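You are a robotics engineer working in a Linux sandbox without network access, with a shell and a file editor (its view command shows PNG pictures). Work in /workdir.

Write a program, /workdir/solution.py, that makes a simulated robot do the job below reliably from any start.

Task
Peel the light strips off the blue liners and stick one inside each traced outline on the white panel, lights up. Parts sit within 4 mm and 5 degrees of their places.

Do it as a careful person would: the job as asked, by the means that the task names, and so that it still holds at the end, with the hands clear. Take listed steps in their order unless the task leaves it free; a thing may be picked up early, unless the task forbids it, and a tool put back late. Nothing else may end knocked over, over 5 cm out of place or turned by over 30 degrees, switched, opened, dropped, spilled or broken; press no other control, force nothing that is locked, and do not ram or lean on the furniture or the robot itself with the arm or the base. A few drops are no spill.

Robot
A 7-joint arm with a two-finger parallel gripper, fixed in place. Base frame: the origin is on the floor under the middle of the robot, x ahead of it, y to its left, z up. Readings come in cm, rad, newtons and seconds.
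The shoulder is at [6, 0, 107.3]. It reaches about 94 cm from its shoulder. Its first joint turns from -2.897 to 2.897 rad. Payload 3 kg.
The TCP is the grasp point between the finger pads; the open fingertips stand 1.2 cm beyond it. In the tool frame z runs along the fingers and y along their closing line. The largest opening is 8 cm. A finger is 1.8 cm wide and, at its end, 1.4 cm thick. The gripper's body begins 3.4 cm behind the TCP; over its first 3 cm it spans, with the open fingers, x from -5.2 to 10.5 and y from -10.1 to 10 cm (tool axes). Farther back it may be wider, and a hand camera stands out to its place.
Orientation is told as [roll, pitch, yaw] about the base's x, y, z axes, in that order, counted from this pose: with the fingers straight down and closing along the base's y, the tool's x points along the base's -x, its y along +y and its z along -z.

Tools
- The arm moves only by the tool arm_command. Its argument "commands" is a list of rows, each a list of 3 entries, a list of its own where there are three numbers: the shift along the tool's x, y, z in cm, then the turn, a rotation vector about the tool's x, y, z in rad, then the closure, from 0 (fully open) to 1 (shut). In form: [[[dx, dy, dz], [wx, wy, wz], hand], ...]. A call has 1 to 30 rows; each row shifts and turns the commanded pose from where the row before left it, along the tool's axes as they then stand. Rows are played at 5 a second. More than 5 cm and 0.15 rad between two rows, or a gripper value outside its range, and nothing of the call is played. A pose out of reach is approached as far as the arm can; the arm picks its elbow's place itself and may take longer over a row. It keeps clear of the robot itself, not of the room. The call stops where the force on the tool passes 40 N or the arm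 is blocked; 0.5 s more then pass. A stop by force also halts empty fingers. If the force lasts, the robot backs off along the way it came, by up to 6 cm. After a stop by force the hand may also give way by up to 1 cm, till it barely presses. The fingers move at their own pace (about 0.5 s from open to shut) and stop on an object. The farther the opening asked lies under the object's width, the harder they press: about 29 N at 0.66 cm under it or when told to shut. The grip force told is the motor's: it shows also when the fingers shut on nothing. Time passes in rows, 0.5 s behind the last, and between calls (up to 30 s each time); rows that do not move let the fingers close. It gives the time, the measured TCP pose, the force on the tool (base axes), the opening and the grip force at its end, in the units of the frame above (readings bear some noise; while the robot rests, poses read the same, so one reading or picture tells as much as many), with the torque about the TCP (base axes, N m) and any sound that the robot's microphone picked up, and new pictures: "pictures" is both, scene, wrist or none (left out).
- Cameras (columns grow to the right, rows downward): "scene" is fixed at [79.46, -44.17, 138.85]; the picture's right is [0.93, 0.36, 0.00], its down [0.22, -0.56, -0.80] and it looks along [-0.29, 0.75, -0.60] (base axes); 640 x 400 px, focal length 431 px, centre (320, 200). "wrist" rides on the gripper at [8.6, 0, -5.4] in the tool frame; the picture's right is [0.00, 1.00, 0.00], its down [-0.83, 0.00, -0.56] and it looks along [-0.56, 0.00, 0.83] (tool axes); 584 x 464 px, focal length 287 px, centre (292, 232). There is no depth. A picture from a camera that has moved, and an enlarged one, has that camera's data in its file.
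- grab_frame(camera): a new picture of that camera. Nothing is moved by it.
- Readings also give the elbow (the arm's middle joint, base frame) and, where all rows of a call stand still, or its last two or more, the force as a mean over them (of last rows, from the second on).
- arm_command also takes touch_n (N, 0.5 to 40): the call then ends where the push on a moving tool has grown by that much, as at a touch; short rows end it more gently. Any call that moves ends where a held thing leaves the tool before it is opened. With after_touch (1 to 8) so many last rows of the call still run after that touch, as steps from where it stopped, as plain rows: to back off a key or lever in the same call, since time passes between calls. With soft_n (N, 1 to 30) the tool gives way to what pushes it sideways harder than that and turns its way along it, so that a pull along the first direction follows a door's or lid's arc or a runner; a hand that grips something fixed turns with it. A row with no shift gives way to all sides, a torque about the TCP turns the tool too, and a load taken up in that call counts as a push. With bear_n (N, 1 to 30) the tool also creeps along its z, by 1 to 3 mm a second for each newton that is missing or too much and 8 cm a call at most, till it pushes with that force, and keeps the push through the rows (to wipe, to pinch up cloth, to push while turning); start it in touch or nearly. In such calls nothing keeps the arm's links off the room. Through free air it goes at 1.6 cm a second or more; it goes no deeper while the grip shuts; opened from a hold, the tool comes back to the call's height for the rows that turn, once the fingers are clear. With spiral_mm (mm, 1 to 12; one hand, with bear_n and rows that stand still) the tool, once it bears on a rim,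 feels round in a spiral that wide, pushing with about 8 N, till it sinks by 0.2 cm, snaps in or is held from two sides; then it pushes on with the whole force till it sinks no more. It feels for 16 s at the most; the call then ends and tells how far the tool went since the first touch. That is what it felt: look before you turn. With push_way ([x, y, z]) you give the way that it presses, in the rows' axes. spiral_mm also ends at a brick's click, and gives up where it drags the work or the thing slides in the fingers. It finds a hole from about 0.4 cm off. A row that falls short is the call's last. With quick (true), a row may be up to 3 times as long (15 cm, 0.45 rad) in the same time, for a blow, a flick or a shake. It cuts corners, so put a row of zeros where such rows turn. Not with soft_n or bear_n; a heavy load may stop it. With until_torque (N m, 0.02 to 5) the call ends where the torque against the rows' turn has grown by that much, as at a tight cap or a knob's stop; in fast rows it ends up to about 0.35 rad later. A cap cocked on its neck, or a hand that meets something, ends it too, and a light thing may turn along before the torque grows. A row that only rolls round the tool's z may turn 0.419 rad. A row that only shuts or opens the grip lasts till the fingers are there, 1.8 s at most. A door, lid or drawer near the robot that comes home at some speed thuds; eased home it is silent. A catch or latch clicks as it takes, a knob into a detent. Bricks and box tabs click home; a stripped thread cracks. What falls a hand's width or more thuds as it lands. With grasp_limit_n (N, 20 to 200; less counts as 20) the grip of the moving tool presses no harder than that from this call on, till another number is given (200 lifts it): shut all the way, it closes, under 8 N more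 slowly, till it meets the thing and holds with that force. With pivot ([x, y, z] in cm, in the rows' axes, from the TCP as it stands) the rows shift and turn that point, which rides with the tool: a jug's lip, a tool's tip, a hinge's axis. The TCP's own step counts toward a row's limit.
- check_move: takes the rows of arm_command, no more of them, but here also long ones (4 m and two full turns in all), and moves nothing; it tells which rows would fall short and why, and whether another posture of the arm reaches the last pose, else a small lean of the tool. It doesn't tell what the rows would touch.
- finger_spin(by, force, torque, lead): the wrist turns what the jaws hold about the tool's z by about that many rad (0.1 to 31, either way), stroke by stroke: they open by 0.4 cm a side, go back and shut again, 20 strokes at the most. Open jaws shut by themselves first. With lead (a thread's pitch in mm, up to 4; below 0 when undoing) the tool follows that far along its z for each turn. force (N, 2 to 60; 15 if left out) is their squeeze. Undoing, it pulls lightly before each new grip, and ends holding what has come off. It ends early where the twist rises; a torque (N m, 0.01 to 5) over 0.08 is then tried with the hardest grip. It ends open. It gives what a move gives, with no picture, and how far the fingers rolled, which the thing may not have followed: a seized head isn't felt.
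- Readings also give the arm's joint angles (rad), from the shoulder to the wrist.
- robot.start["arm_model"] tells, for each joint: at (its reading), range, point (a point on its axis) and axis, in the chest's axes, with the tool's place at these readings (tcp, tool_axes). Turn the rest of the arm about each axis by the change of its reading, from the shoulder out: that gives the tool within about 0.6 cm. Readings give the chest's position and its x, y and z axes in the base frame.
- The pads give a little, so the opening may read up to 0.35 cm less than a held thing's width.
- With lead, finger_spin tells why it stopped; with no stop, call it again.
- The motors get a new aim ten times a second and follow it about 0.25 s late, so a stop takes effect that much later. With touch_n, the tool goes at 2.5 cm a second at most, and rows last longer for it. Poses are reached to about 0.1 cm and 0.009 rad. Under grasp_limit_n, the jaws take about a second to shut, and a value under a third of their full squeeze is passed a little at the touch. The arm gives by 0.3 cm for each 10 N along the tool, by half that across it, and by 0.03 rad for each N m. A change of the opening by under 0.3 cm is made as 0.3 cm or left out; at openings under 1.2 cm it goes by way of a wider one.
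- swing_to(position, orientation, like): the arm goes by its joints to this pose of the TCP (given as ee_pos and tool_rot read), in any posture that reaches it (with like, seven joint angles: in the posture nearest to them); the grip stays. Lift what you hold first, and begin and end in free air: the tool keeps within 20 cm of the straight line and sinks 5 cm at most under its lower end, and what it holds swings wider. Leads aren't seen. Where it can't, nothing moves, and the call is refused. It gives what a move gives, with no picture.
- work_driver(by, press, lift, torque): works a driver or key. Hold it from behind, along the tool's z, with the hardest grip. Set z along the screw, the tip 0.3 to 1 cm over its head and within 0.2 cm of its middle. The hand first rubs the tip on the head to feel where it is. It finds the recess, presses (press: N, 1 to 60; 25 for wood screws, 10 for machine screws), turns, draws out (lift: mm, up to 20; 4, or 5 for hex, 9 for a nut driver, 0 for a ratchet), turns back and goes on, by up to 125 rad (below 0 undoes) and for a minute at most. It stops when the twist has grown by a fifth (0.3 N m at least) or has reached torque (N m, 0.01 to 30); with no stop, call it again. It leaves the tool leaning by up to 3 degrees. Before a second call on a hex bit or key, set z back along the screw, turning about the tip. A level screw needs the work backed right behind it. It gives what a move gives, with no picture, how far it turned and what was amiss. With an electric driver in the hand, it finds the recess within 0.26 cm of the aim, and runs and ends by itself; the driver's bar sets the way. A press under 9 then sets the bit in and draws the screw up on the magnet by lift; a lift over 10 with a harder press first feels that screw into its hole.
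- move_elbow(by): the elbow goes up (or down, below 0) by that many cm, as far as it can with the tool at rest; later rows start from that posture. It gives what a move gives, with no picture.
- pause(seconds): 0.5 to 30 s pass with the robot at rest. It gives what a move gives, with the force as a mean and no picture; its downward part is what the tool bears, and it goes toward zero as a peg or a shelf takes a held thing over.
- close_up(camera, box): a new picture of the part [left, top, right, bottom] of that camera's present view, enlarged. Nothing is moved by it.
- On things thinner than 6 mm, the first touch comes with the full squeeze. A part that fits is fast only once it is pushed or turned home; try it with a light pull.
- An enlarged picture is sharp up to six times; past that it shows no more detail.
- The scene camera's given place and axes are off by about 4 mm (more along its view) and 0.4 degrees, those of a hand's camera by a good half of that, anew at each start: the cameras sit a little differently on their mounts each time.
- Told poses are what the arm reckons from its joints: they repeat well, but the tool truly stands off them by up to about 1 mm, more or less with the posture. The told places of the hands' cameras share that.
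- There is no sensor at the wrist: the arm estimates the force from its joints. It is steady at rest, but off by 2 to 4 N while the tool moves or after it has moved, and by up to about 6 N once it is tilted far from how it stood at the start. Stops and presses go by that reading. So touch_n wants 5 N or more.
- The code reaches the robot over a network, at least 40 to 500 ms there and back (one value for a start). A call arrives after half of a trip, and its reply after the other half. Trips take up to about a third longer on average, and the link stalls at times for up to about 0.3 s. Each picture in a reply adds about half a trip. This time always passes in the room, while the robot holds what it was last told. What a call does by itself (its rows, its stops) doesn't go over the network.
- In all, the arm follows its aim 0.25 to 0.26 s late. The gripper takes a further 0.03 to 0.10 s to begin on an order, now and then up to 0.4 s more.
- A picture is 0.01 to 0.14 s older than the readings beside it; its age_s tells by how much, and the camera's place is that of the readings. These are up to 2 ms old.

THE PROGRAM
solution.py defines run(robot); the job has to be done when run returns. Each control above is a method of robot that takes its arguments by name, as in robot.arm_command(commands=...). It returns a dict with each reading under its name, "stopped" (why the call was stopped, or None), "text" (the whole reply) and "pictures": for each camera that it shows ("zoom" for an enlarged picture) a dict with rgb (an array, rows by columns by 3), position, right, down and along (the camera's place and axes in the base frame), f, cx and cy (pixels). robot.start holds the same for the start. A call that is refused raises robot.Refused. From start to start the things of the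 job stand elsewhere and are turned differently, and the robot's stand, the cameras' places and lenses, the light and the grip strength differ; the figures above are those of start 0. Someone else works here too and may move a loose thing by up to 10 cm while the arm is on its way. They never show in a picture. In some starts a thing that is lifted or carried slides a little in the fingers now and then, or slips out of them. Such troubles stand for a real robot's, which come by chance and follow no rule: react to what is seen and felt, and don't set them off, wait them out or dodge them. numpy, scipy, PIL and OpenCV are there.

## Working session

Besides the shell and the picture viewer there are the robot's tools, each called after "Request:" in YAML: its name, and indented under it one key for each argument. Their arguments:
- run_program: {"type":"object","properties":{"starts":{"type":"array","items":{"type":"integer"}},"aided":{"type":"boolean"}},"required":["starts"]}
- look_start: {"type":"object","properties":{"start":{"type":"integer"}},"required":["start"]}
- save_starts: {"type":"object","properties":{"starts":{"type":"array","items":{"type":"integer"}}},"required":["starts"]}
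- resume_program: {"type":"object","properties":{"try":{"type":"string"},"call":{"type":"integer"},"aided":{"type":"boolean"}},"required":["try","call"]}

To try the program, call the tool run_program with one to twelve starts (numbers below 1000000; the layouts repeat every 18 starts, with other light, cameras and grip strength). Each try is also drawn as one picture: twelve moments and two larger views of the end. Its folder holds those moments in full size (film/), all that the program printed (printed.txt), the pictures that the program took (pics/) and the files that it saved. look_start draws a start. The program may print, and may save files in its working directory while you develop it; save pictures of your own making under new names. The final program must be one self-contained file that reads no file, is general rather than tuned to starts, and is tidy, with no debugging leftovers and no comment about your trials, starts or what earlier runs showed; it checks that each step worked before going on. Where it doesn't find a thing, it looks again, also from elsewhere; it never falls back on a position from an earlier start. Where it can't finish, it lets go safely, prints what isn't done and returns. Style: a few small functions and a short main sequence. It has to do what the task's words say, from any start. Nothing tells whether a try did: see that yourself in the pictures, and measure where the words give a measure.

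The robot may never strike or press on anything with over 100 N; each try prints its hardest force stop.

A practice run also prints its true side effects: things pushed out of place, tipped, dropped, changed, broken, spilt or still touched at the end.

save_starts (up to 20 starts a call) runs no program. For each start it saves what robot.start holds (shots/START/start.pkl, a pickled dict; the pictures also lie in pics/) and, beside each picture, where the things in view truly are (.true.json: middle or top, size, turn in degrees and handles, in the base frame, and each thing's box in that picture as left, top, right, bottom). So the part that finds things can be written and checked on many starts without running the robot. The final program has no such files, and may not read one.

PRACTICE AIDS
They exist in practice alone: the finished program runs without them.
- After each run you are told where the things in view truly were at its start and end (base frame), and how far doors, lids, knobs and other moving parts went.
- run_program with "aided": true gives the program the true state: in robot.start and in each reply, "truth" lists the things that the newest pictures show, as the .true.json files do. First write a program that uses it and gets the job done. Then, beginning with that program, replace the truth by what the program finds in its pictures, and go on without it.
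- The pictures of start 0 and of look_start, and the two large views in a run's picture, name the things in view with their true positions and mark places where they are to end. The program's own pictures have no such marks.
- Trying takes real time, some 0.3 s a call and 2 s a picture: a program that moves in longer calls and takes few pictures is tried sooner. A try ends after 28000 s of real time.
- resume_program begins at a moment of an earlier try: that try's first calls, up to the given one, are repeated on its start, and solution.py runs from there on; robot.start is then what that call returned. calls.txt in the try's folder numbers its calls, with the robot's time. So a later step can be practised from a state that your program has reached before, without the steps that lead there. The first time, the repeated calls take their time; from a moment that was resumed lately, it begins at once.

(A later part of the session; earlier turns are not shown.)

```bash
cd /workdir && wc -l dev/core.py && sed -n 1,420p dev/core.py
```

```text
1078 dev/core.py
"""Take the light strips off their liners and stick one inside each outline on the white panel.

Strips are recognised by their rows of yellow LEDs, outlines by their dark lines.
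Lengths are in cm, angles in rad, and places in the base frame unless said otherwise.
"""
from collections import Counter
from dataclasses import dataclass, field, replace
from itertools import product

import cv2
import numpy as np
from scipy.optimize import least_squares, minimize
from scipy.spatial import cKDTree
from scipy.spatial.transform import Rotation

# The parts.
UNDERLINE, LONG, SHORT = 17, 7, 3                   # a strip's kind is its number of LEDs
LENGTH = {UNDERLINE: 28.0, LONG: 11.0, SHORT: 5.0}
NAME = {UNDERLINE: "underline", LONG: "long", SHORT: "short"}
WIDTH, HEIGHT = 1.2, 1.0
OUTLINE_MARGIN = 0.22                               # an outline runs this far outside its strip
LINER_THICKNESS = 0.3

# The robot.
UP = np.array([0.0, 0.0, 1.0])
FINGERS_DOWN = np.diag([-1.0, 1.0, -1.0])
CAMERA = np.array([8.6, 0.0, -5.4])                 # tool frame
HAND_CORNERS = np.array([[x, y, -3.4] for x in (-5.2, 10.5) for y in (-10.1, 10.1)])
FINGER_TIP, FINGER_HALF_WIDTH, FINGER_THICKNESS = 1.2, 0.9, 1.4
FULL_OPENING = 8.0
TCP_TO_WRIST, WRIST_OFFSET = 20.7, 8.8
WRIST_REACH = (22.0, 70.5)                          # least and most distance of the wrist from the shoulder
EASY_RADIUS = 55.0

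# The way of working.
TIP_GAP = 0.3                                       # fingertips stay this far above a strip's underside
TOLERANCES = (0.18, 0.24, 0.3)                      # how far a strip's ends may be off at the first, second, later tries
CARRY_HEIGHT, TRAVEL_HEIGHT = 4.0, 5.0              # of the TCP above the panel


class Setback(Exception):
    """A step did not work; the hand has to let go and look again."""


# ---------------------------------------------------------------- geometry

def heading(yaw):
    return np.array([np.cos(yaw), np.sin(yaw), 0.0])


def yaw_of(vector):
    return np.arctan2(vector[1], vector[0])


def wrap(angle):
    return (angle + np.pi) % (2 * np.pi) - np.pi


def turn(rotvec):
    return Rotation.from_rotvec(rotvec).as_matrix()


def turn_between(a, b):
    """The smallest rotation vector that takes the unit vector a to b."""
    normal = np.cross(a, b)
    return normal * np.arctan2(np.linalg.norm(normal), a @ b) / max(np.linalg.norm(normal), 1e-9)


def tool_axes(yaw, pitch=0.0, roll=0.0):
    """Tool axes with the camera facing along yaw; a positive pitch makes it look more steeply down."""
    return Rotation.from_euler("xyz", [roll, pitch, yaw]).as_matrix() @ FINGERS_DOWN


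def grid(centre, yaw, half_length, half_width, step):
    """A level, turned grid of points, as rows by columns by 3."""
    u, v = np.meshgrid(np.arange(-half_length, half_length, step), np.arange(-half_width, half_width, step))
    return centre + u[..., None] * heading(yaw) + v[..., None] * heading(yaw + np.pi / 2)


@dataclass(eq=False)
class Slab:
    """A flat rectangular thing, told by the middle of its top and its long axis."""
    centre: np.ndarray
    axis: np.ndarray
    length: float
    width: float

    @property
    def yaw(self):
        return yaw_of(self.axis)

    def at(self, along, across=0.0):
        return (self.centre + np.multiply.outer(along, self.axis)
                + np.multiply.outer(across, heading(self.yaw + np.pi / 2)))

    def local(self, points):
        offset = points - self.centre
        return offset @ heading(self.yaw), offset @ heading(self.yaw + np.pi / 2)

    def distance(self, points):
        """Level distance of points from the footprint, negative inside."""
        along, across = self.local(points)
        a, b = np.abs(along) - self.length / 2, np.abs(across) - self.width / 2
        return np.hypot(np.maximum(a, 0), np.maximum(b, 0)) + np.minimum(np.maximum(a, b), 0)

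    def rim(self):
        along = np.linspace(-0.5, 0.5, int(self.length * 8)) * self.length
        across = np.linspace(-0.5, 0.5, int(self.width * 8)) * self.width
        return np.concatenate([self.at(along, s * self.width / 2) for s in (-1, 1)]
                              + [self.at(s * self.length / 2, across) for s in (-1, 1)])


@dataclass(eq=False)
class Strip(Slab):
    """A light strip, or the place where one is to lie."""
    kind: int = LONG
    seen_from: float = np.inf     # the camera's distance when it was measured
    lit: bool = True              # its LEDs face up
    settled: bool = False         # a close look has shown it inside an outline

    @staticmethod
    def of(kind, centre, axis, **state):
        return Strip(np.array(centre), axis / np.linalg.norm(axis), LENGTH[kind], WIDTH, kind, **state)

    @property
    def ends(self):
        return self.at(np.array([-0.5, 0.5]) * self.length)

    @property
    def slots(self):
        return np.arange(self.kind) - (self.kind - 1) / 2

    def leds(self, slots=None):
        return self.at((self.slots if slots is None else slots) * self.length / self.kind)

    def misfit(self, other):
        """How far its worse end is, on the level, from the other's; a short strip counts as longer, to bound its angle."""
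        ends = np.array([-0.5, 0.5]) * max(self.length, 8.0)
        apart = self.at(ends) - other.at(ends * np.copysign(1, self.axis @ other.axis))
        return np.linalg.norm(apart[:, :2], axis=1).max()

    def moved(self, axes, shift):
        return replace(self, centre=axes @ self.centre + shift, axis=axes @ self.axis)


# ---------------------------------------------------------------- pictures

def project(pic, points):
    offset = points - pic["position"]
    scale = pic["f"] / np.maximum(offset @ pic["along"], 1e-3)
    return np.stack([pic["cx"] - 0.5 + scale * (offset @ pic["right"]),
                     pic["cy"] - 0.5 + scale * (offset @ pic["down"])], -1)


def on_level(pic, pixels, z):
    """Where the rays through these pixels meet the level z."""
    rays = (pic["along"] + (pixels[:, :1] + 0.5 - pic["cx"]) / pic["f"] * pic["right"]
            + (pixels[:, 1:] + 0.5 - pic["cy"]) / pic["f"] * pic["down"])
    return pic["position"] + rays * (z - pic["position"][2]) / np.minimum(rays[:, 2:], -0.05)


def in_view(pic, points):
    """Which points lie within the picture and are not hidden by the fingers."""
    u, v = np.moveaxis(project(pic, points), -1, 0)
    rows, columns = pic["rgb"].shape[:2]
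    inside = (u > 2) & (u < columns - 3) & (v > 2) & (v < rows - 3)
    if "opening" not in pic:
        return inside
    return inside & ((v < pic["cy"] + 0.255 * pic["f"]) | (np.abs(u - pic["cx"]) < 0.046 * pic["f"] * pic["opening"]))


def sample(pic, image, points):
    """The image's values at a grid of points, NaN where they are not in view."""
    pixels = project(pic, points).astype(np.float32)
    values = cv2.remap(image.astype(np.float32), pixels[..., 0], pixels[..., 1], cv2.INTER_LINEAR)
    return np.where(in_view(pic, points), values, np.nan)


def remounted(pic, mount):
    """The hand camera's picture with its place corrected by a shift and a turn in the tool frame."""
    tool = pic["tool"]
    axes = {name: turn(tool @ mount[3:]) @ pic[name] for name in ("right", "down", "along")}
    return dict(pic, position=pic["position"] + tool @ mount[:3], **axes)


def blue_mask(pic):
    hue, saturation, value = cv2.split(cv2.cvtColor(cv2.GaussianBlur(pic["rgb"], (0, 0), 1), cv2.COLOR_RGB2HSV))
    return (hue > 96) & (hue < 111) & (saturation > 105) & (value > 50)


def ink(pic):
    """How much darker each pixel is than its surroundings, for thin lines only."""
    grey = cv2.GaussianBlur(pic["rgb"].mean(2).astype(np.float32), (0, 0), 0.6)
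    paper = cv2.morphologyEx(grey, cv2.MORPH_CLOSE, np.ones((7, 7)))
    return (paper - grey) / (paper + 20)


def find_leds(pic):
    """Pixel centres and areas of the small yellow patches."""
    red, green, blue = cv2.split(np.log(cv2.GaussianBlur(pic["rgb"].astype(np.float32), (0, 0), 0.8) + 12))
    white = (np.abs(red - blue) < 0.3) & (np.abs(green - red) < 0.15) & (blue >= np.percentile(blue, 60))
    yellow = np.minimum(red, green) - blue
    yellow -= np.median(yellow[white]) if white.any() else 0
    yellow[(red - green > 0.28) | (green - red > 0.12) | (red < np.log(50))] = 0
    _, labels, boxes, _ = cv2.connectedComponentsWithStats((yellow > 0.075).astype(np.uint8))
    found = []
    for label, (x, y, w, h, area) in enumerate(boxes[1:], 1):
        box = np.s_[y:y + h, x:x + w]
        patch = np.where(labels[box] == label, yellow[box], 0)
        cut_off = min(x, y) == 0 or y + h == yellow.shape[0] or x + w == yellow.shape[1]
        if area >= 3 and max(w, h) < 50 and patch.max() > 0.11 and not cut_off:
            weight = np.clip(patch / patch.max() - 0.35, 0, 0.3) / 0.3
            rows, columns = np.mgrid[box]
            found.append([np.average(columns, weights=weight), np.average(rows, weights=weight), weight.sum()])
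    found = np.array(found).reshape(-1, 3)
    return found[:, :2], found[:, 2]


# ---------------------------------------------------------------- finding the strips

def led_rows(pic, z):
    """Whole rows of LEDs near the level z, each as (rough strip, its slots that were seen, their pixels)."""
    pixels = pic["leds"]
    if len(pixels) < SHORT:
        return []
    points = on_level(pic, pixels, z)
    tree, free = cKDTree(points), np.linalg.norm(points - pic["position"], axis=1) < 60
    apart = np.linalg.norm(points[:, None] - points, axis=2)
    rows = []
    for kind, length in LENGTH.items():
        span = length * (kind - 1) / kind
        for i, j in zip(*np.nonzero(np.triu(np.abs(apart / span - 1) < 0.15))):
            step = (points[j] - points[i]) / (kind - 1)
            miss, nearest = tree.query(points[i] + np.arange(-1, kind + 1)[:, None] * step)
            aside = np.abs((points[nearest] - points[i]) @ heading(yaw_of(step) + np.pi / 2))
            hit = (miss < max(0.3, 0.025 * length)) & (aside < 0.25) & free[nearest]
            whole = hit[1] and hit[-2] and not hit[0] and not hit[-1] and hit.sum() >= 0.8 * kind
            if whole and in_view(pic, np.array([points[i] - 1.2 * step, points[j] + 1.2 * step])).all():
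                free[nearest[hit]] = False
                middle = (points[i] + points[j]) / 2
                strip = Strip.of(kind, middle, step, seen_from=np.linalg.norm(middle - pic["position"]))
                rows.append((strip, strip.slots[hit[1:-1]], pixels[nearest[hit]]))
    return rows


def nudged(strip, change):
    """The strip shifted by change[:3], with its axis bent sideways and upward by change[3:]."""
    axis = strip.axis + change[3] * heading(strip.yaw + np.pi / 2) + change[4] * UP
    return replace(strip, centre=strip.centre + change[:3], axis=axis / np.linalg.norm(axis))


def fit_strip(pic, guess, slots, pixels):
    """The pose near the guess whose LEDs fall on these pixels."""
    def residuals(change):
        seen = (project(pic, nudged(guess, change).leds(slots)) - pixels) / 0.3
        return np.concatenate([seen.ravel(), change[2:] / [0.4, 1.0, 0.04]])
    return nudged(guess, least_squares(residuals, np.zeros(5), method="lm").x)


def calibrate(pics, z):
    """The hand camera's mounting error that makes the views agree, and the strips that two or more of them show."""
    tracks = []
    for view, pic in enumerate(pics):
        for strip, slots, pixels in led_rows(pic, z):
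            track = next((t for t in tracks if t[0].kind == strip.kind and t[0].misfit(strip) < 2.0), None)
            if track is None:
                tracks.append(track := (strip, []))
            track[1].append((view, slots * np.sign(track[0].axis @ strip.axis), pixels))
    tracks = [t for t in tracks if len(t[1]) > 1]
    if len(tracks) < 3:
        raise Setback("too few strips were seen from several sides")

    def strips(x):
        return [nudged(t[0], change) for t, change in zip(tracks, x[6:].reshape(-1, 5))]

    def residuals(x):
        views = [remounted(pic, x[:6]) for pic in pics]
        seen = [(project(views[view], strip.leds(slots)) - pixels).ravel() / 0.3
                for strip, track in zip(strips(x), tracks) for view, slots, pixels in track[1]]
        return np.concatenate(seen + [x[:3] / 0.2, x[3:6] / 0.004])
    x = least_squares(residuals, np.zeros(6 + 5 * len(tracks)), loss="soft_l1", x_scale="jac", max_nfev=60).x
    return x[:6], strips(x)


def find_held(pic, guess, tcp):
    """The strip in the fingers, which may have slid or swung away from the guess; None if it is not there."""
    x, y, z = pic["tool"].T
    if len(pic["leds"]) < 2:
        return None
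    tree = cKDTree(pic["leds"])
    slots = np.concatenate([guess.slots, guess.slots[[0, -1]] + [-1, 1]])
    slides = np.array(list(product(np.arange(-3, 3.01, 0.1), np.arange(-0.4, 1.01, 0.1))))
    best = (0.0, None)
    for swing in np.arange(-0.5, 0.51, 0.02):
        swung = guess.moved(turn(swing * y), tcp - turn(swing * y) @ tcp)
        points = swung.leds(slots) + (slides @ [x, z])[:, None]
        rays = points - pic["position"]
        depth = np.maximum(rays @ pic["along"], 0.1)
        size = 0.47 * pic["f"] / depth
        miss, nearest = tree.query(project(pic, points))
        area = size ** 2 * np.abs(rays @ turn(swing * y) @ z) / depth
        hit = np.exp(-(miss / (0.5 * size)) ** 2 - (np.log(pic["led_areas"][nearest] / (area + 1e-3)) / 0.6) ** 2)
        shown = in_view(dict(pic, opening=FULL_OPENING), points) & (area > 25)
        score = ((hit - 0.3) * shown)[:, :-2].sum(1) - (hit * shown)[:, -2:].sum(1)
        score -= 0.15 * np.linalg.norm(slides, axis=1) + abs(swing)
        i = score.argmax()
        if score[i] > best[0]:
            used = (shown & (hit > 0.2))[i, :-2]
            found = replace(swung, centre=swung.centre + slides[i] @ [x, z])
            best = (score[i], (found, guess.slots[used], pic["leds"][nearest[i, :-2][used]]))
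    return fit_strip(pic, *best[1]) if best[1] and len(best[1][1]) >= 2 else None


# ---------------------------------------------------------------- finding the panel and its outlines

def find_blue(pics):
    """The middle of the blue that two pictures agree on, at the height where they agree best."""
    masks = [blue_mask(pic) for pic in pics]
    best = (0.2, None)
    for z in np.arange(40, 100, 0.5):
        points = grid(z * UP, 0, 110, 110, 1.0)
        votes = np.array([sample(pic, mask, points) for pic, mask in zip(pics, masks)])
        both = np.nan_to_num(votes.min(0))
        score = both.sum() / (np.nansum(votes.max(0)) + 100)
        if score > best[0]:
            blue = np.nan_to_num(np.fmin.reduce(votes)) > 0.5
            _, labels = cv2.connectedComponents(cv2.dilate(blue.astype(np.uint8), np.ones((5, 5))))
            best = (score, points[blue & (labels == np.bincount(labels.ravel(), both.ravel()).argmax())].mean(0))
    return best[1]


def find_panel(pic, blue):
    """The large white rectangle next to the blue, with its axis in the direction of reading."""
    step, inset = 0.25, 4.0
    points = grid(blue, 0, 60, 60, step)
    red = sample(pic, pic["rgb"][..., 0], points)
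    level = cv2.threshold(red[np.isfinite(red)].astype(np.uint8), 0, 255, cv2.THRESH_OTSU)[0]
    white = cv2.morphologyEx((red > level).astype(np.uint8), cv2.MORPH_CLOSE, np.ones((3, 3)))
    count, labels = cv2.connectedComponents((cv2.distanceTransform(white, cv2.DIST_L2, 5) * step > inset).astype(np.uint8))
    for core in sorted((points[labels == k] for k in range(1, count)), key=lambda c: np.linalg.norm(c.mean(0) - blue)):
        (x, y), sides, angle = cv2.minAreaRect(core[:, :2].astype(np.float32))
        if len(core) * step ** 2 > max(200, 0.93 * np.prod(sides)):
            axis = heading(np.radians(angle + (0 if sides[0] > sides[1] else 90)))
            centre = np.array([x, y, blue[2]])
            axis *= np.sign(np.cross(axis, centre - blue)[2])
            panel = Slab(centre, axis, max(sides) + 2 * inset, min(sides) + 2 * inset)
            if in_view(pic, replace(panel, length=panel.length + 2, width=panel.width + 2).rim()).all():
                return panel
    return None


def find_liner(pic, panel, z):
    """The long blue liner in front of the panel."""
    points = grid(panel.at(0.0) + (z - panel.centre[2]) * UP, panel.yaw, panel.length / 2, 40, 0.25)
    blue = np.nan_to_num(sample(pic, blue_mask(pic), points)) > 0.5
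    band = blue.mean(1) > 0.25
    if not band.any():
        raise Setback("the liner was not seen")
    points = points[band][:, blue[band].any(0)]
    along, across = panel.local(points)
    return Slab((points[0, 0] + points[-1, -1]) / 2, panel.axis, np.ptp(along), np.ptp(across))


def ink_maps(pics, panel, z, step):
    points = grid(np.append(panel.centre[:2], z), panel.yaw, panel.length / 2 - 0.8, panel.width / 2 - 0.8, step)
    return points, np.array([sample(pic, pic["ink"], points) for pic in pics])


def panel_height(pics, panel):
    """The level at which the lines on the panel coincide in all views."""
    def agreement(z):
        maps = np.nan_to_num(ink_maps(pics, panel, z, 0.1)[1])
        return (maps.sum(0) ** 2 - (maps ** 2).sum(0)).sum()
    rough = max(panel.centre[2] + np.arange(-1.5, 1.5, 0.1), key=agreement)
    return max(rough + np.arange(-0.08, 0.09, 0.02), key=agreement)


def line_map(pics, panel):
    """A function that tells, from 0 to 1, how clearly a line is drawn at points of the panel."""
    step = 0.05
    points, maps = ink_maps(pics, panel, panel.centre[2], step)
    lines = np.nansum(maps, 0) / np.maximum(np.isfinite(maps).sum(0), 1)
    lines = cv2.GaussianBlur(np.minimum(lines / (np.percentile(lines, 97) + 1e-6), 1).astype(np.float32), (0, 0), 1.4)
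    corner = replace(panel, centre=points[0, 0])
    return lambda p: cv2.remap(lines, *(c.astype(np.float32) / step for c in corner.local(p)), cv2.INTER_LINEAR)


def outline_candidates(lines, panel, angle):
    """Scored places, turned by this angle on the panel, where all four sides of an outline are drawn."""
    step, cos, sin = 0.1, abs(np.cos(angle)), abs(np.sin(angle))
    points = grid(panel.centre, panel.yaw + angle, (panel.length * cos + panel.width * sin) / 2,
                  (panel.length * sin + panel.width * cos) / 2, step)
    image = lines(points)
    w = round((WIDTH / 2 + OUTLINE_MARGIN) / step)
    ends = cv2.blur(image, (1, 2 * w - 3))
    for kind, length in LENGTH.items():
        k = round((length / 2 + OUTLINE_MARGIN) / step)
        sides = cv2.blur(image, (k | 1, 1))
        parts = [np.roll(sides, (i, j), (0, 1)) for i in (-w, w) for j in (-k // 2, k // 2)]
        parts += [np.roll(ends, j, 1) for j in (-k, k)]
        score = np.min(parts, 0) - cv2.blur(image, (2 * k - 7, 5))
        peaks = (score > 0.2) & (score == cv2.dilate(score, np.ones((9, 9))))
        for value, point in zip(score[peaks], points[peaks]):
            yield value, Strip.of(kind, point, heading(panel.yaw + angle))


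def find_outlines(pics, panel):
    """The places of the strips' tops, in the order of the instruction card: letter by letter, then the underline."""
    lines = line_map(pics, panel)
    candidates = [c for angle in np.radians(np.arange(180)) for c in outline_candidates(lines, panel, angle)]
    places = []
    for _, place in sorted(candidates, key=lambda c: -c[0]):
        if all(other.distance(place.rim()).min() > 0 for other in places):
            def shifted(x):
                return nudged(place, np.array([x[0], x[1], 0, x[2] / place.length, 0]))

            def faintness(x):
                outline = replace(shifted(x), length=place.length + 2 * OUTLINE_MARGIN, width=WIDTH + 2 * OUTLINE_MARGIN)
                return -lines(outline.rim()[None]).mean()
            simplex = np.vstack([np.zeros(3), 0.07 * np.eye(3)])
```

```bash
cd /workdir && sed -n 420,760p dev/core.py
```

```text
            simplex = np.vstack([np.zeros(3), 0.07 * np.eye(3)])
            best = minimize(faintness, simplex[0], method="Nelder-Mead", options={"initial_simplex": simplex, "xatol": 0.003})
            places.append(shifted(best.x).moved(np.eye(3), HEIGHT * UP))

    def order(place):
        # Short bars are held by their ends, so they go before the stem that they meet, the farthest first.
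        along, across = panel.local(place.centre)
        return place.kind == UNDERLINE, along - (place.length + 0.1 * across if place.kind == SHORT else 0)
    return sorted(places, key=order)


def find_unlit(pic, bench, kind, area):
    return []


# ---------------------------------------------------------------- the arm

class Arm:
    def __init__(self, robot):
        self.robot = robot
        self.shoulder = np.add(robot.start["chest position"], robot.start["arm_model"]["point"][1])
        self.mount = np.zeros(6)
        self.closure = 0.0
        self.read(robot.start)

    def read(self, reply):
        self.position = np.array(reply["ee_pos"], float)
        self.axes = Rotation.from_euler("xyz", reply["tool_rot"]).as_matrix() @ FINGERS_DOWN
        self.opening = reply["opening"]
        return reply

    @property
    def holding(self):
        return self.closure == 1.0 and self.opening > 0.5

    def bearing(self, point):
        return yaw_of(point - self.shoulder)

    def lean_and_yaw(self, position, axes):
        """The tool's lean as a rotation vector, and its yaw within the range of the last joint."""
        lean = turn_between(-UP, axes[:, 2])
        middle = self.bearing(position) + np.pi / 4
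        return lean, middle + wrap(yaw_of(-turn(-lean) @ axes[:, 0]) - middle)

    def twist(self, position, axes):
        return self.lean_and_yaw(position, axes)[1] - self.bearing(position)

    def reaches(self, position, axes):
        outward = position - self.shoulder
        sideways = outward - (outward @ axes[:, 2]) * axes[:, 2]
        wrist = outward - TCP_TO_WRIST * axes[:, 2] - WRIST_OFFSET * sideways / np.linalg.norm(sideways)
        return WRIST_REACH[0] < np.linalg.norm(wrist) < WRIST_REACH[1] and -1.85 < self.twist(position, axes) < 3.3

    def eased(self, position, by):
        """The position shifted, on the level, toward the middle of the arm's range."""
        radius = np.linalg.norm((position - self.shoulder)[:2])
        return position + np.clip(EASY_RADIUS - radius, -by, by) * heading(self.bearing(position))

    def within_reach(self, position, axes):
        return next((p for p in (self.eased(position, by) for by in range(40)) if self.reaches(p, axes)), position)

    def path(self, position, axes, step):
        """Poses along the straight line to a pose, easing in and out."""
        (lean0, yaw0), (lean1, yaw1) = self.lean_and_yaw(self.position, self.axes), self.lean_and_yaw(position, axes)
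        count = 1 + int(1.25 * max(np.linalg.norm(position - self.position) / step,
                                   (abs(yaw1 - yaw0) + np.linalg.norm(lean1 - lean0)) / 0.14))
        shares = np.arange(1, count + 1) / count
        shares -= 0.24 * np.sin(2 * np.pi * shares) / (2 * np.pi)
        return [(self.position + t * (position - self.position),
                 turn(lean0 + t * (lean1 - lean0)) @ tool_axes(yaw0 + t * (yaw1 - yaw0))) for t in shares]

    def play(self, poses, **options):
        """Goes through these poses, one a row, and tells why it was stopped, if it was."""
        rows = [[(a0.T @ (p1 - p0)).tolist(), Rotation.from_matrix(a0.T @ a1).as_rotvec().tolist(), self.closure]
                for (p0, a0), (p1, a1) in zip([(self.position, self.axes)] + poses, poses)]
        for first in range(0, len(rows), 30):
            stopped = self.read(self.robot.arm_command(commands=rows[first:first + 30], **options))["stopped"]
            if stopped:
                return stopped
        return None

    def shift_through(self, shifts):
        return self.play([(self.position + shift, self.axes) for shift in shifts])

    def move(self, position, axes=None, step=4.8):
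        axes = self.axes if axes is None else axes
        for _ in range(3):
            stopped = self.play(self.path(position, axes, step))
            if stopped:
                raise Setback(stopped)
            if np.linalg.norm(self.position - position) < 0.3:
                return
        raise Setback("the arm did not reach its aim")

    def rise_to(self, z):
        if self.position[2] < z - 0.3:
            self.move(np.append(self.position[:2], z), step=3.0)

    def back_off(self, z):
        """Lifts the tool to the level z and toward an easier posture, as far as that goes."""
        self.shift_through([1.5 * UP, 3.0 * UP])
        aim = self.eased(self.position, 10.0)
        self.play(self.path(np.append(aim[:2], max(z, aim[2])), self.axes, 3.0))

    def feel_to(self, position):
        """Goes gently toward a position and tells whether the tool touched something on the way."""
        return bool(self.play(self.path(position, self.axes, 0.25), touch_n=6))

    def feel_down_to(self, z):
        return self.feel_to(np.append(self.position[:2], z))

    def press(self):
        """Presses down with about 10 N for a second, through the arm's own give."""
        self.shift_through(np.outer([0.15, 0.3, 0.3, 0.3, 0.3, 0.3, 0.3, 0.15, 0.0], -UP))

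    def open_to(self, opening):
        closure = float(np.clip(1 - opening / FULL_OPENING, 0, 1))
        if closure != self.closure:
            self.closure = closure
            self.shift_through([np.zeros(3)])

    def picture(self):
        self.read(self.robot.pause(seconds=0.5))
        pic = dict(self.robot.grab_frame(camera="wrist")["pictures"]["wrist"], tool=self.axes, opening=self.opening)
        pic["leds"], pic["led_areas"] = find_leds(pic)
        return remounted(pic, self.mount)

    def view_from(self, camera, yaw, pitch):
        """A picture from this place of the camera, or from as near to it as the arm reaches."""
        axes = tool_axes(yaw, pitch)
        position = self.within_reach(camera - axes @ CAMERA, axes)
        self.rise_to(min(position[2], self.position[2] + 8))
        self.move(position, axes)
        return self.picture()


# ---------------------------------------------------------------- what lies where

@dataclass
class Bench:
    """What is known of the panel, the long liner before it, the places for the strips and the strips."""
    panel: Slab
    liner: Slab
    places: list
    strips: list = field(default_factory=list)
    tries: Counter = field(default_factory=Counter)        # strips put down, by place
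    failed_grips: list = field(default_factory=list)
    given_up: int = 0                                      # strips that the last search did not find

    def floor(self, point):
        """The level of the panel, the liner or the table under a point."""
        if self.panel.distance(point) < 0:
            return self.panel.centre[2]
        return self.liner.centre[2] - LINER_THICKNESS * (self.liner.distance(point) > 0)

    def into_card(self, points):
        """How deep points reach into the room kept free for the instruction card, which leans back behind the panel."""
        along, across = self.panel.local(points)
        depth = across - self.panel.width / 2 - 0.5 - 0.45 * (points[:, 2] - self.panel.centre[2])
        return max(np.minimum(depth, 0.7 * self.panel.length - np.abs(along)).max(), 0.0)

    def lit_strips(self, pic):
        """The strips whose LEDs a picture shows, facing up."""
        for rough, slots, pixels in led_rows(pic, self.panel.centre[2] + HEIGHT / 2):
            top = self.floor(rough.centre) + HEIGHT
            centre = on_level(pic, project(pic, rough.centre[None]), top)[0]
            strip = fit_strip(pic, replace(rough, centre=centre), slots, pixels)
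            on_its_side = self.panel.distance(centre) < -2 and strip.seen_from < 20 and strip.centre[2] < top - 0.27
            if -38 < self.panel.local(centre)[1] < self.panel.width / 2 + 5 and not on_its_side:
                yield strip

    def update(self, pic):
        """Takes in the strips that a picture shows and forgets those that are plainly gone; gives those shown."""
        seen = list(self.lit_strips(pic))
        self.strips = [s for s in self.strips if not s.lit or still_there(s, pic)]
        for strip in seen:
            known = [s for s in self.strips if np.median(s.distance(strip.leds())) < 0.5 and s not in seen]
            if not any(outweighs(s, strip) for s in known):
                self.strips = [s for s in self.strips if s not in known] + [strip]
        return seen

    def missing(self):
        """The kinds of the strips that are not accounted for."""
        return list((Counter(p.kind for p in self.places) - Counter(s.kind for s in self.strips)).elements())

    def home(self, strip):
        return next((p for p in self.places if p.kind == strip.kind and p.misfit(strip) < 1.5), None)

    def open_places(self):
        filled = [self.home(s) for s in self.strips if s.settled]
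        return [p for p in self.places if p not in filled]

    def loose(self, kind):
        return [s for s in self.strips if s.kind == kind and not s.settled]

    def in_the_way(self, place):
        """The strips that have to be dealt with before this place can be filled."""
        return [s for s in self.strips if place.distance(s.rim()).min() < 2.2 and (place.kind == SHORT or not s.settled)]

    def raised(self, strip):
        """Whether a strip on the panel rests on something else."""
        return strip.ends[:, 2].max() > self.panel.centre[2] + HEIGHT + 0.5

    def approve(self, strip):
        """Marks a strip that was seen from close by as settled, if it lies well inside an outline."""
        place = self.home(strip)
        if place and strip.lit and not self.raised(strip):
            strip.settled = strip.misfit(place) < TOLERANCES[np.clip(self.tries[place] - 1, 0, 2)]
        return strip.settled

    def rims(self, without, with_panel=True):
        things = [s for s in self.strips if s is not without] + [self.panel] * with_panel
        return np.concatenate([thing.rim() for thing in things] + [np.zeros((0, 3))])

    def obstacles(self, spot, strip):
        """Points on the rims of what stands around a spot where this strip lies or is to lie."""
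        points = self.rims(strip, with_panel=spot.centre[2] - HEIGHT < self.panel.centre[2] - 0.3)
        return points[spot.distance(points) < 6]

    def roomiest(self, strip, spots):
        others = self.rims(strip)
        return max(spots, key=lambda s: min(s.distance(others).min(), 4.0) - 0.02 * abs(self.liner.local(s.centre)[0]))

    def free_spot(self, strip):
        """A roomy place on the liner, for putting a strip aside."""
        axes = [self.liner.axis] + [np.cross(UP, self.liner.axis)] * (strip.length < self.liner.width)
        spots = [Strip.of(strip.kind, self.liner.at(u) + HEIGHT * UP, axis) for axis in axes for u in range(-24, 25)]
        return self.roomiest(strip, [s for s in spots if self.liner.distance(s.ends).max() < 0])

    def rolling_spot(self, strip):
        """A roomy place on the table along the liner's front edge, for rolling a strip over that edge."""
        most = (self.liner.length - strip.length) / 2 - 3
        points = self.liner.at(np.arange(-most, most), -self.liner.width / 2 - WIDTH / 2 - 0.4) + HEIGHT * UP
        return self.roomiest(strip, [Strip.of(strip.kind, point, self.liner.axis) for point in points])


def still_there(strip, pic):
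    """False if the picture plainly shows that the strip's LEDs are not where they were."""
    leds = strip.leds()
    leds = leds[in_view(pic, leds) & (np.linalg.norm(leds - pic["position"], axis=1) < 36)]
    if len(leds) < 2 or not len(pic["leds"]):
        return len(leds) < 2
    misses = cKDTree(pic["leds"]).query(project(pic, leds))[0] * ((leds - pic["position"]) @ pic["along"]) / pic["f"]
    return np.median(misses) < 0.45


def outweighs(known, seen):
    """Whether what is known of a strip is better than a new sight of it."""
    if known.kind != seen.kind:
        return known.kind > seen.kind and known.lit
    closer = known.settled or known.seen_from < 0.8 * seen.seen_from
    return closer and known.misfit(seen) < max(0.2, 0.012 * seen.seen_from)


# ---------------------------------------------------------------- planning a grip

@dataclass
class Hold:
    """A way to hold a strip: by its ends, or by its sides at an offset from its middle."""
    by_ends: bool
    offset: float
    sense: int          # 1 or -1, the hand's way round
    pitch: float
    roll: float = 0.0


@dataclass
class Grip:
    """The tool pose for a hold on a strip; the jaws span `width` and have `room` to either side of each finger."""
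    strip: Strip
    hold: Hold
    position: np.ndarray
    axes: np.ndarray
    width: float
    room: float
    cost: float = np.inf

    @property
    def opening(self):
        return self.width + 2 * np.clip(self.room, 0.2, 0.6)


@dataclass
class Plan:
    grip: Grip
    release: Grip
    cost: float


def grip_at(arm, bench, strip, obstacles, hold):
    """The grip for this hold; its cost tells how awkward it is, and is infinite if the arm cannot take it."""
    yaw = yaw_of(hold.sense * strip.axis) + hold.by_ends * np.pi / 2
    width = strip.length if hold.by_ends else WIDTH
    point = strip.at(hold.offset)
    along, across = Slab(point, heading(yaw), 0, 0).local(obstacles)
    beside = np.abs(along) - FINGER_HALF_WIDTH
    gap = np.abs(across) - width / 2 - FINGER_THICKNESS
    room = np.min(np.maximum(gap / 2, np.where(beside > 0, beside - 0.1, -np.inf)), initial=0.6)
    grip = Grip(strip, hold, point, tool_axes(yaw, hold.pitch, hold.roll), width, room)
    dip = FINGER_HALF_WIDTH * abs(np.sin(hold.pitch)) + (grip.opening / 2 + FINGER_THICKNESS) * abs(np.sin(hold.roll))
    grip.position = point + (max(TIP_GAP, 0.15 + dip) - HEIGHT) * UP - FINGER_TIP * grip.axes[:, 2]
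    hand = grip.position + HAND_CORNERS @ grip.axes.T
    headroom = hand[:, 2].min() - bench.panel.centre[2]
    if arm.reaches(grip.position, grip.axes) and headroom > 0.3:
        grip.cost = (0.3 * abs(arm.twist(grip.position, grip.axes)) + 3 * bench.into_card(hand)
                     + 2 * max(HEIGHT + 0.5 - headroom, 0) + 4 * (0.6 - room) + 40 * max(0.25 - room, 0))
    return grip


def release_at(arm, bench, goal, obstacles, hold):
    """The easier of the two ways round to put a strip that is held like this down at the goal."""
    return min((grip_at(arm, bench, replace(goal, axis=sign * goal.axis), obstacles, replace(hold, roll=0.0))
                for sign in (1, -1)), key=lambda grip: grip.cost)


def plan_move(arm, bench, strip, goal):
    """The easiest way to take a strip and put it down at the goal; the hand leans only where it has to."""
    here, there = bench.obstacles(strip, strip), bench.obstacles(goal, strip)
    most = strip.length / 2 - 1.0
    spots = [(False, offset) for offset in np.arange(-most, most + 0.01, 1.0 if strip.kind == UNDERLINE else 0.5)]
    spots += [(True, 0.0)] * (strip.kind == SHORT and strip.lit)
    for pitches, rolls in (([0], [0]), (range(-24, 25, 4), [0, -6, 6, -12, 12])):
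        plans = []
        for (by_ends, offset), sense, pitch in product(spots, (1, -1), np.radians(pitches)):
            release = release_at(arm, bench, goal, there, Hold(by_ends, offset, sense, pitch))
            swing = np.arccos(np.clip(strip.axis @ release.strip.axis, -1, 1))
            cost = release.cost + (0.35 + 0.1 * swing) * abs(offset) + (strip.kind == SHORT and not by_ends) + 8 * abs(pitch)
            for roll in np.radians(rolls if np.isfinite(cost) and not by_ends else [0]):
                grip = grip_at(arm, bench, strip, here, replace(release.hold, roll=roll))
                failures = sum(np.linalg.norm(grip.position - p) < 1.2 for p in bench.failed_grips)
                plans.append(Plan(grip, release, cost + grip.cost + 20 * abs(roll) + 3 * failures))
        best = min(plans, key=lambda plan: plan.cost)
        if best.cost < 4:
            break
    return best


def plan_for(arm, bench, strip, place):
    """Takes the strip to the place if it suits and the way is clear; else aside, or to where it can be rolled over."""
    others = [s for s in bench.in_the_way(place) if s is not strip]
    if strip.kind != place.kind or others or (bench.home(strip) and bench.raised(strip)):
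```

```bash
cd /workdir && sed -n 760,1080p dev/core.py
```

```text
    if strip.kind != place.kind or others or (bench.home(strip) and bench.raised(strip)):
        return plan_move(arm, bench, strip, bench.free_spot(strip))
    if not strip.lit:
        spare = any(s.lit for s in bench.loose(strip.kind))
        return plan_move(arm, bench, strip, bench.free_spot(strip) if spare else bench.rolling_spot(strip))
    direct = plan_move(arm, bench, strip, place)
    if direct.cost < 4:
        return direct
    spot = bench.free_spot(strip)
    aside, onward = plan_move(arm, bench, strip, spot), plan_move(arm, bench, spot, place)
    return direct if direct.cost < aside.cost + onward.cost + 1 else aside


def next_plan(arm, bench):
    """The first open place that can be worked on, and the plan for it."""
    for place in bench.open_places():
        blocking, loose = bench.in_the_way(place), bench.loose(place.kind)
        blocking.sort(key=lambda s: (not bench.raised(s), bench.home(s) is place))
        strips = blocking[:1] or [s for s in loose if s.lit] or loose
        # A strip is worth a full plan only if it is among the handiest.
        strips.sort(key=lambda s: -min(s.distance(bench.rims(s)).min(), 2.0) + 0.02 * np.linalg.norm(s.centre - place.centre))
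        plans = []
        for strip in strips:
            plans.append(plan_for(arm, bench, strip, place))
            if plans[-1].cost < 1.5:
                break
        if any(np.isfinite(plan.cost) for plan in plans):
            return place, min(plans, key=lambda plan: plan.cost)
    return None, None


# ---------------------------------------------------------------- looking

def locate_panel(arm, pictures):
    """The panel's rough place, and the picture from above that shows it."""
    blue = find_blue([pictures["scene"], pictures["wrist"]])
    arm.rise_to(arm.shoulder[2] + 2)
    for bearing in arm.bearing(arm.position) + np.array([0.0, -0.7, 0.7, -1.4, 1.4]):
        if blue is None and abs(bearing) < 2.4:
            blue = find_blue([arm.view_from(arm.shoulder + 45 * heading(bearing + side) + 14 * UP, bearing, 0.3)
                              for side in (-0.2, 0.2)])
    if blue is None:
        raise Setback("the liners were not found")
    bearing = arm.bearing(blue)
    for side, out in ((0, 3), (0.2, 3), (-0.2, 3), (0, -6), (0.35, 8), (-0.35, 8)):
        camera = arm.shoulder + turn(side * UP) @ (blue - arm.shoulder + out * heading(bearing)) + 48 * UP
        pic = arm.view_from(camera, bearing + side, 0.3)
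        panel = find_panel(pic, blue)
        if panel:
            return panel, pic
    raise Setback("the panel was not found")


def view_over(arm, panel, along, across, height, yaw, pitch):
    """A picture from a place told in the panel's own frame."""
    return arm.view_from(panel.at(along, across) + height * UP, panel.yaw + np.pi / 2 + yaw, pitch)


def survey(arm, pictures):
    """Finds the panel, the liner, the outlines and the strips, and calibrates the hand camera on the way."""
    panel, overview = locate_panel(arm, pictures)
    views = ((-16, -16, 24, -1.5, 0.0), (28, -18, 30, -0.6, 0.3), (0, -16, 28, 0.0, 0.58), (-24, -16, 30, 0.5, 0.4),
             (16, -17, 24, 1.5, 0.0), (0, -27, 22, 0.0, -0.1))
    pics = [view_over(arm, panel, *view) for view in views]
    arm.mount, strips = calibrate(pics, panel.centre[2] + HEIGHT / 2)
    pics, overview = [remounted(pic, arm.mount) for pic in pics], remounted(overview, arm.mount)
    liner_z = np.percentile([strip.centre[2] for strip in strips], 75) - HEIGHT
    panel.centre[2] = liner_z + HEIGHT / 2
    close = []
    for across in (-9, -13, -6):
        for along in np.array([-0.27, 0, 0.27]) * panel.length:
            pic = view_over(arm, panel, along, across, 21, 0.0, 0.17)
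            close.append(dict(pic, ink=ink(pic)))
        panel.centre[2] = panel_height(close, panel)
        liner = find_liner(overview, panel, liner_z)
        panel = find_panel(overview, np.append(liner.centre[:2], panel.centre[2])) or panel
        places = find_outlines(close, panel)
        if len(places) >= len(strips):
            break
    bench = Bench(panel, liner, places)
    for pic in [overview] + pics + close:
        bench.update(pic)
    return bench


def travel(arm, bench, position, axes, height, load=np.zeros((0, 3))):
    """Crosses the bench to a pose, at least this high, with the hand and its load well away from the card."""
    arm.rise_to(bench.panel.centre[2] + height)
    above = np.append(position[:2], max(bench.panel.centre[2] + height, position[2]))
    corners = np.concatenate([HAND_CORNERS, load])
    depths = [bench.into_card(p + corners @ a.T) for p, a in [(arm.position, arm.axes)] + arm.path(above, axes, 3.0)]
    if max(depths) > max(depths[0], depths[-1]) + 0.3:
        away = -(max(depths) + 1) * heading(bench.panel.yaw + np.pi / 2)
        arm.move(arm.within_reach(arm.position + away, arm.axes))
        arm.move(arm.within_reach(above + away, axes), axes)
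    arm.move(above, axes)
    if position[2] < above[2] - 0.3:
        arm.move(position, axes)


def look_at(arm, bench, point, height):
    """A picture of the table around a point, as steeply from above as the arm reaches."""
    yaw = bench.panel.yaw + np.pi / 2
    yaw += wrap(arm.bearing(point) - yaw) / 2
    for pitch in (0.3, 0.15, 0.0, -0.15, -0.3):
        axes = tool_axes(yaw, pitch)
        camera = np.append(point[:2], bench.panel.centre[2] + height) - height * np.tan(0.4 - pitch) * heading(yaw)
        if arm.reaches(camera - axes @ CAMERA, axes):
            break
    arm.rise_to(bench.panel.centre[2] + 12)
    arm.open_to(FULL_OPENING)
    travel(arm, bench, arm.within_reach(camera - axes @ CAMERA, axes), axes, 12)
    pic = arm.picture()
    bench.update(pic)
    return pic


def search(arm, bench):
    """Looks over the table, beginning near the hand, until every strip is accounted for, lights up or not."""
    views = [(along, across, 26) for along in (-30, -10, 10, 30) for across in (-24, -12, 0)]
    views += [(along, across, 40) for along in (-34, 0, 42) for across in (-18, -2)]
    views = [(bench.panel.at(along, across), height) for along, across, height in views]
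    views.sort(key=lambda view: np.linalg.norm(view[0] - arm.position) + view[1])
    for point, height in views:
        pic = look_at(arm, bench, point, height)
        for kind in bench.missing():
            bench.strips += find_unlit(pic, bench, kind, Slab(point, bench.panel.axis, 56, 36))[:1]
        if not bench.missing():
            break
    bench.given_up = len(bench.missing())


def inspect(arm, bench, grip):
    """Looks closely at where the grip's strip should lie; gives the strip of its kind that is there, if any."""
    strip, axes = grip.strip, tool_axes(arm.lean_and_yaw(grip.position, grip.axes)[1], grip.hold.pitch / 2)
    arm.rise_to(bench.panel.centre[2] + TRAVEL_HEIGHT)
    arm.open_to(max(grip.opening, 2.4))
    position = strip.centre + max(strip.length / 2 - 6.0, 0) * axes[:, 0] + max(6.5, 0.55 * strip.length) * UP
    for extra in (0, 6):
        travel(arm, bench, arm.within_reach(position + extra * (UP + axes[:, 0] / 3), axes), axes, TRAVEL_HEIGHT)
        pic = arm.picture()
        bench.strips = [s for s in bench.strips if s is not strip]
        near = [s for s in bench.update(pic) if s in bench.strips and s.kind == strip.kind and s.misfit(strip) < 2.0]
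        if near:
            return min(near, key=strip.misfit)
    unlit = find_unlit(pic, bench, strip.kind, replace(strip, length=strip.length + 6, width=8))[:1]
    bench.strips += unlit
    return unlit[0] if unlit else None


def review(arm, bench):
    """Looks over the whole panel, so that any strip that has left its outline is noticed."""
    for along in np.array([0.27, 0, -0.27]) * bench.panel.length:
        look_at(arm, bench, bench.panel.at(along, -1.0), 24)


# ---------------------------------------------------------------- handling a strip

def take(arm, bench, grip):
    """Grips a strip; gives its pose in the tool frame."""
    arm.open_to(grip.opening)
    travel(arm, bench, grip.position + 2.0 * UP, grip.axes, TRAVEL_HEIGHT - 2.0)
    bench.failed_grips.append(grip.position)
    if arm.feel_down_to(grip.position[2]):
        if arm.position[2] > grip.position[2] + 0.35:
            raise Setback("a finger came down on something")
        arm.shift_through([0.15 * UP])
    arm.open_to(0)
    bench.strips.remove(grip.strip)
    if abs(arm.opening - grip.width) > 0.55:
        raise Setback("the fingers did not find the strip")
    bench.failed_grips.pop()
    held = grip.strip.moved(arm.axes.T, -arm.axes.T @ arm.position)
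    held.centre[1] = 0.0
    return held


def pose_for(held, release):
    """The tool pose, nearest to the planned one, that puts the held strip at its goal."""
    goal = release.strip
    axes = turn(turn_between(release.axes @ held.axis, goal.axis)) @ release.axes
    return goal.centre - axes @ held.centre, axes


def carry(arm, bench, held, release):
    """Brings the held strip over its goal."""
    height = CARRY_HEIGHT + 2.0 * (held.kind == UNDERLINE)
    position, axes = pose_for(held, release)
    travel(arm, bench, np.append(position[:2], bench.panel.centre[2] + height), axes, height, held.ends)
    if not arm.holding:
        raise Setback("the strip has slipped out")


def stray_leds(bench, pic, held, goal):
    """How many LEDs a picture shows beside the goal that belong neither to a known strip nor to the held one."""
    points = on_level(pic, pic["leds"], goal.centre[2])
    stray = (goal.distance(points) < 3.0) & (held.distance(on_level(pic, pic["leds"], held.centre[2])) > 0.4)
    for strip in bench.strips:
        stray &= strip.distance(on_level(pic, pic["leds"], strip.centre[2])) > 0.4
    return np.sum(stray & (pic["led_areas"] > 20))


def aim(arm, bench, held, release):
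    """Carries the strip over its goal and checks its seat in the fingers and the goal; gives its pose in the tool frame."""
    for _ in range(3):
        carry(arm, bench, held, release)
        pic = arm.picture()
        found = find_held(pic, held.moved(arm.axes, arm.position), arm.position)
        if found is None or not arm.holding:
            raise Setback("the strip's lights are not seen between the fingers")
        if stray_leds(bench, pic, found, release.strip) >= 2:
            raise Setback("another strip lies in the way")
        before, held = held, found.moved(arm.axes.T, -arm.axes.T @ arm.position)
        if np.linalg.norm(held.at(np.array([-2, 2])) - before.at(np.array([-2, 2])), axis=1).max() < 0.3:
            break
    return held


def put_down(arm, bench, held, release):
    """Lowers the held strip till it touches, presses it on if that is in an outline, and lets go."""
    position, axes = pose_for(held, release)
    arm.move(position + (HEIGHT + 0.6) * UP, axes)
    arm.move(position + (HEIGHT + 0.4) * UP, axes)
    arm.feel_down_to(position[2] - 0.6)
    place = bench.home(release.strip)
    if not arm.holding:
        raise Setback("the strip has slipped out")
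    if place and arm.position[2] > position[2] + 0.45:
        raise Setback("the strip came down on something")
    if place:
        arm.press()
        bench.tries[place] += 1
    arm.open_to(min(release.opening, arm.opening + 0.9))
    bench.strips.append(replace(release.strip, lit=held.lit))


def roll_over(arm, bench, held, release):
    """Sets the strip down before the liner's edge and rolls it over that edge by a quarter turn with a fingertip."""
    width, inward, lever = arm.opening + 0.08, heading(bench.liner.yaw + np.pi / 2), 0.4
    position, axes = pose_for(held, release)
    position[2] = bench.liner.centre[2] + lever + FINGER_TIP
    arm.move(position + 1.5 * UP, axes)
    arm.feel_to(position)
    arm.open_to(2.6)
    if arm.feel_to(position + 2.0 * inward):
        # The fingertip follows its spot on the strip, which turns about the liner's edge, with a light squeeze.
        spoke = lever * UP - width * inward
        arm.shift_through([0.93 * turn(-angle * bench.liner.axis) @ spoke - spoke for angle in np.linspace(0, 1.5, 13)])
    bench.strips.append(replace(release.strip, centre=release.strip.centre + 1.2 * inward, lit=False))


def move_strip(arm, bench, plan):
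    """Takes a strip to the plan's goal; if that fails, and the fingers still hold it, puts it aside on the liner."""
    held = take(arm, bench, plan.grip)
    try:
        if held.lit:
            put_down(arm, bench, aim(arm, bench, held, plan.release), plan.release)
        else:
            carry(arm, bench, held, plan.release)
            (roll_over if bench.liner.distance(plan.release.strip.centre) > 0 else put_down)(arm, bench, held, plan.release)
    except Setback:
        if arm.holding:
            trouble, spot = arm.position, bench.free_spot(held)
            aside = release_at(arm, bench, spot, bench.obstacles(spot, held), plan.grip.hold)
            carry(arm, bench, held, aside)
            put_down(arm, bench, held, aside)
            look_at(arm, bench, trouble, 24)
        raise
    if bench.raised(plan.grip.strip):
        look_at(arm, bench, plan.grip.strip.centre, 24)


def let_go(arm, bench):
    """Sets down whatever the fingers hold, opens them and lifts the hand clear."""
    if arm.holding:
        arm.feel_down_to(bench.floor(arm.position) + FINGER_TIP)
        arm.shift_through([0.15 * UP])
        arm.open_to(arm.opening + 0.8)
    if arm.position[2] < bench.panel.centre[2] + 10 or not arm.reaches(arm.position, arm.axes):
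        arm.back_off(bench.panel.centre[2] + 10)


# ---------------------------------------------------------------- the job

def step(arm, bench):
    """Looks closely at one strip and moves it if it has to be moved; False if there is nothing more to do."""
    if len(bench.missing()) > bench.given_up:
        search(arm, bench)
    place, plan = next_plan(arm, bench)
    if plan is None:
        review(arm, bench)
        return next_plan(arm, bench)[1] is not None or len(bench.missing()) > bench.given_up
    strip = inspect(arm, bench, plan.grip)
    if strip and not bench.approve(strip):
        plan = plan_for(arm, bench, strip, place)
        if np.isfinite(plan.cost):
            move_strip(arm, bench, plan)
    return True


def run(robot):
    arm = Arm(robot)
    try:
        bench = survey(arm, robot.start["pictures"])
    except (Setback, robot.Refused) as setback:
        print(f"Not done, no strip was stuck on: {setback}.")
        return
    for _ in range(7 * len(bench.places)):
        try:
            if not step(arm, bench):
                break
        except (Setback, robot.Refused) as setback:
            print(f"{setback}; looking again")
            let_go(arm, bench)
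            bench.given_up = 0
    let_go(arm, bench)
    for place in bench.open_places():
        print(f"Not done: the {NAME[place.kind]} strip at {place.centre[:2].round(1)}.")
    print(f"{len(bench.places) - len(bench.open_places())} of {len(bench.places)} outlines hold their strips.")
```

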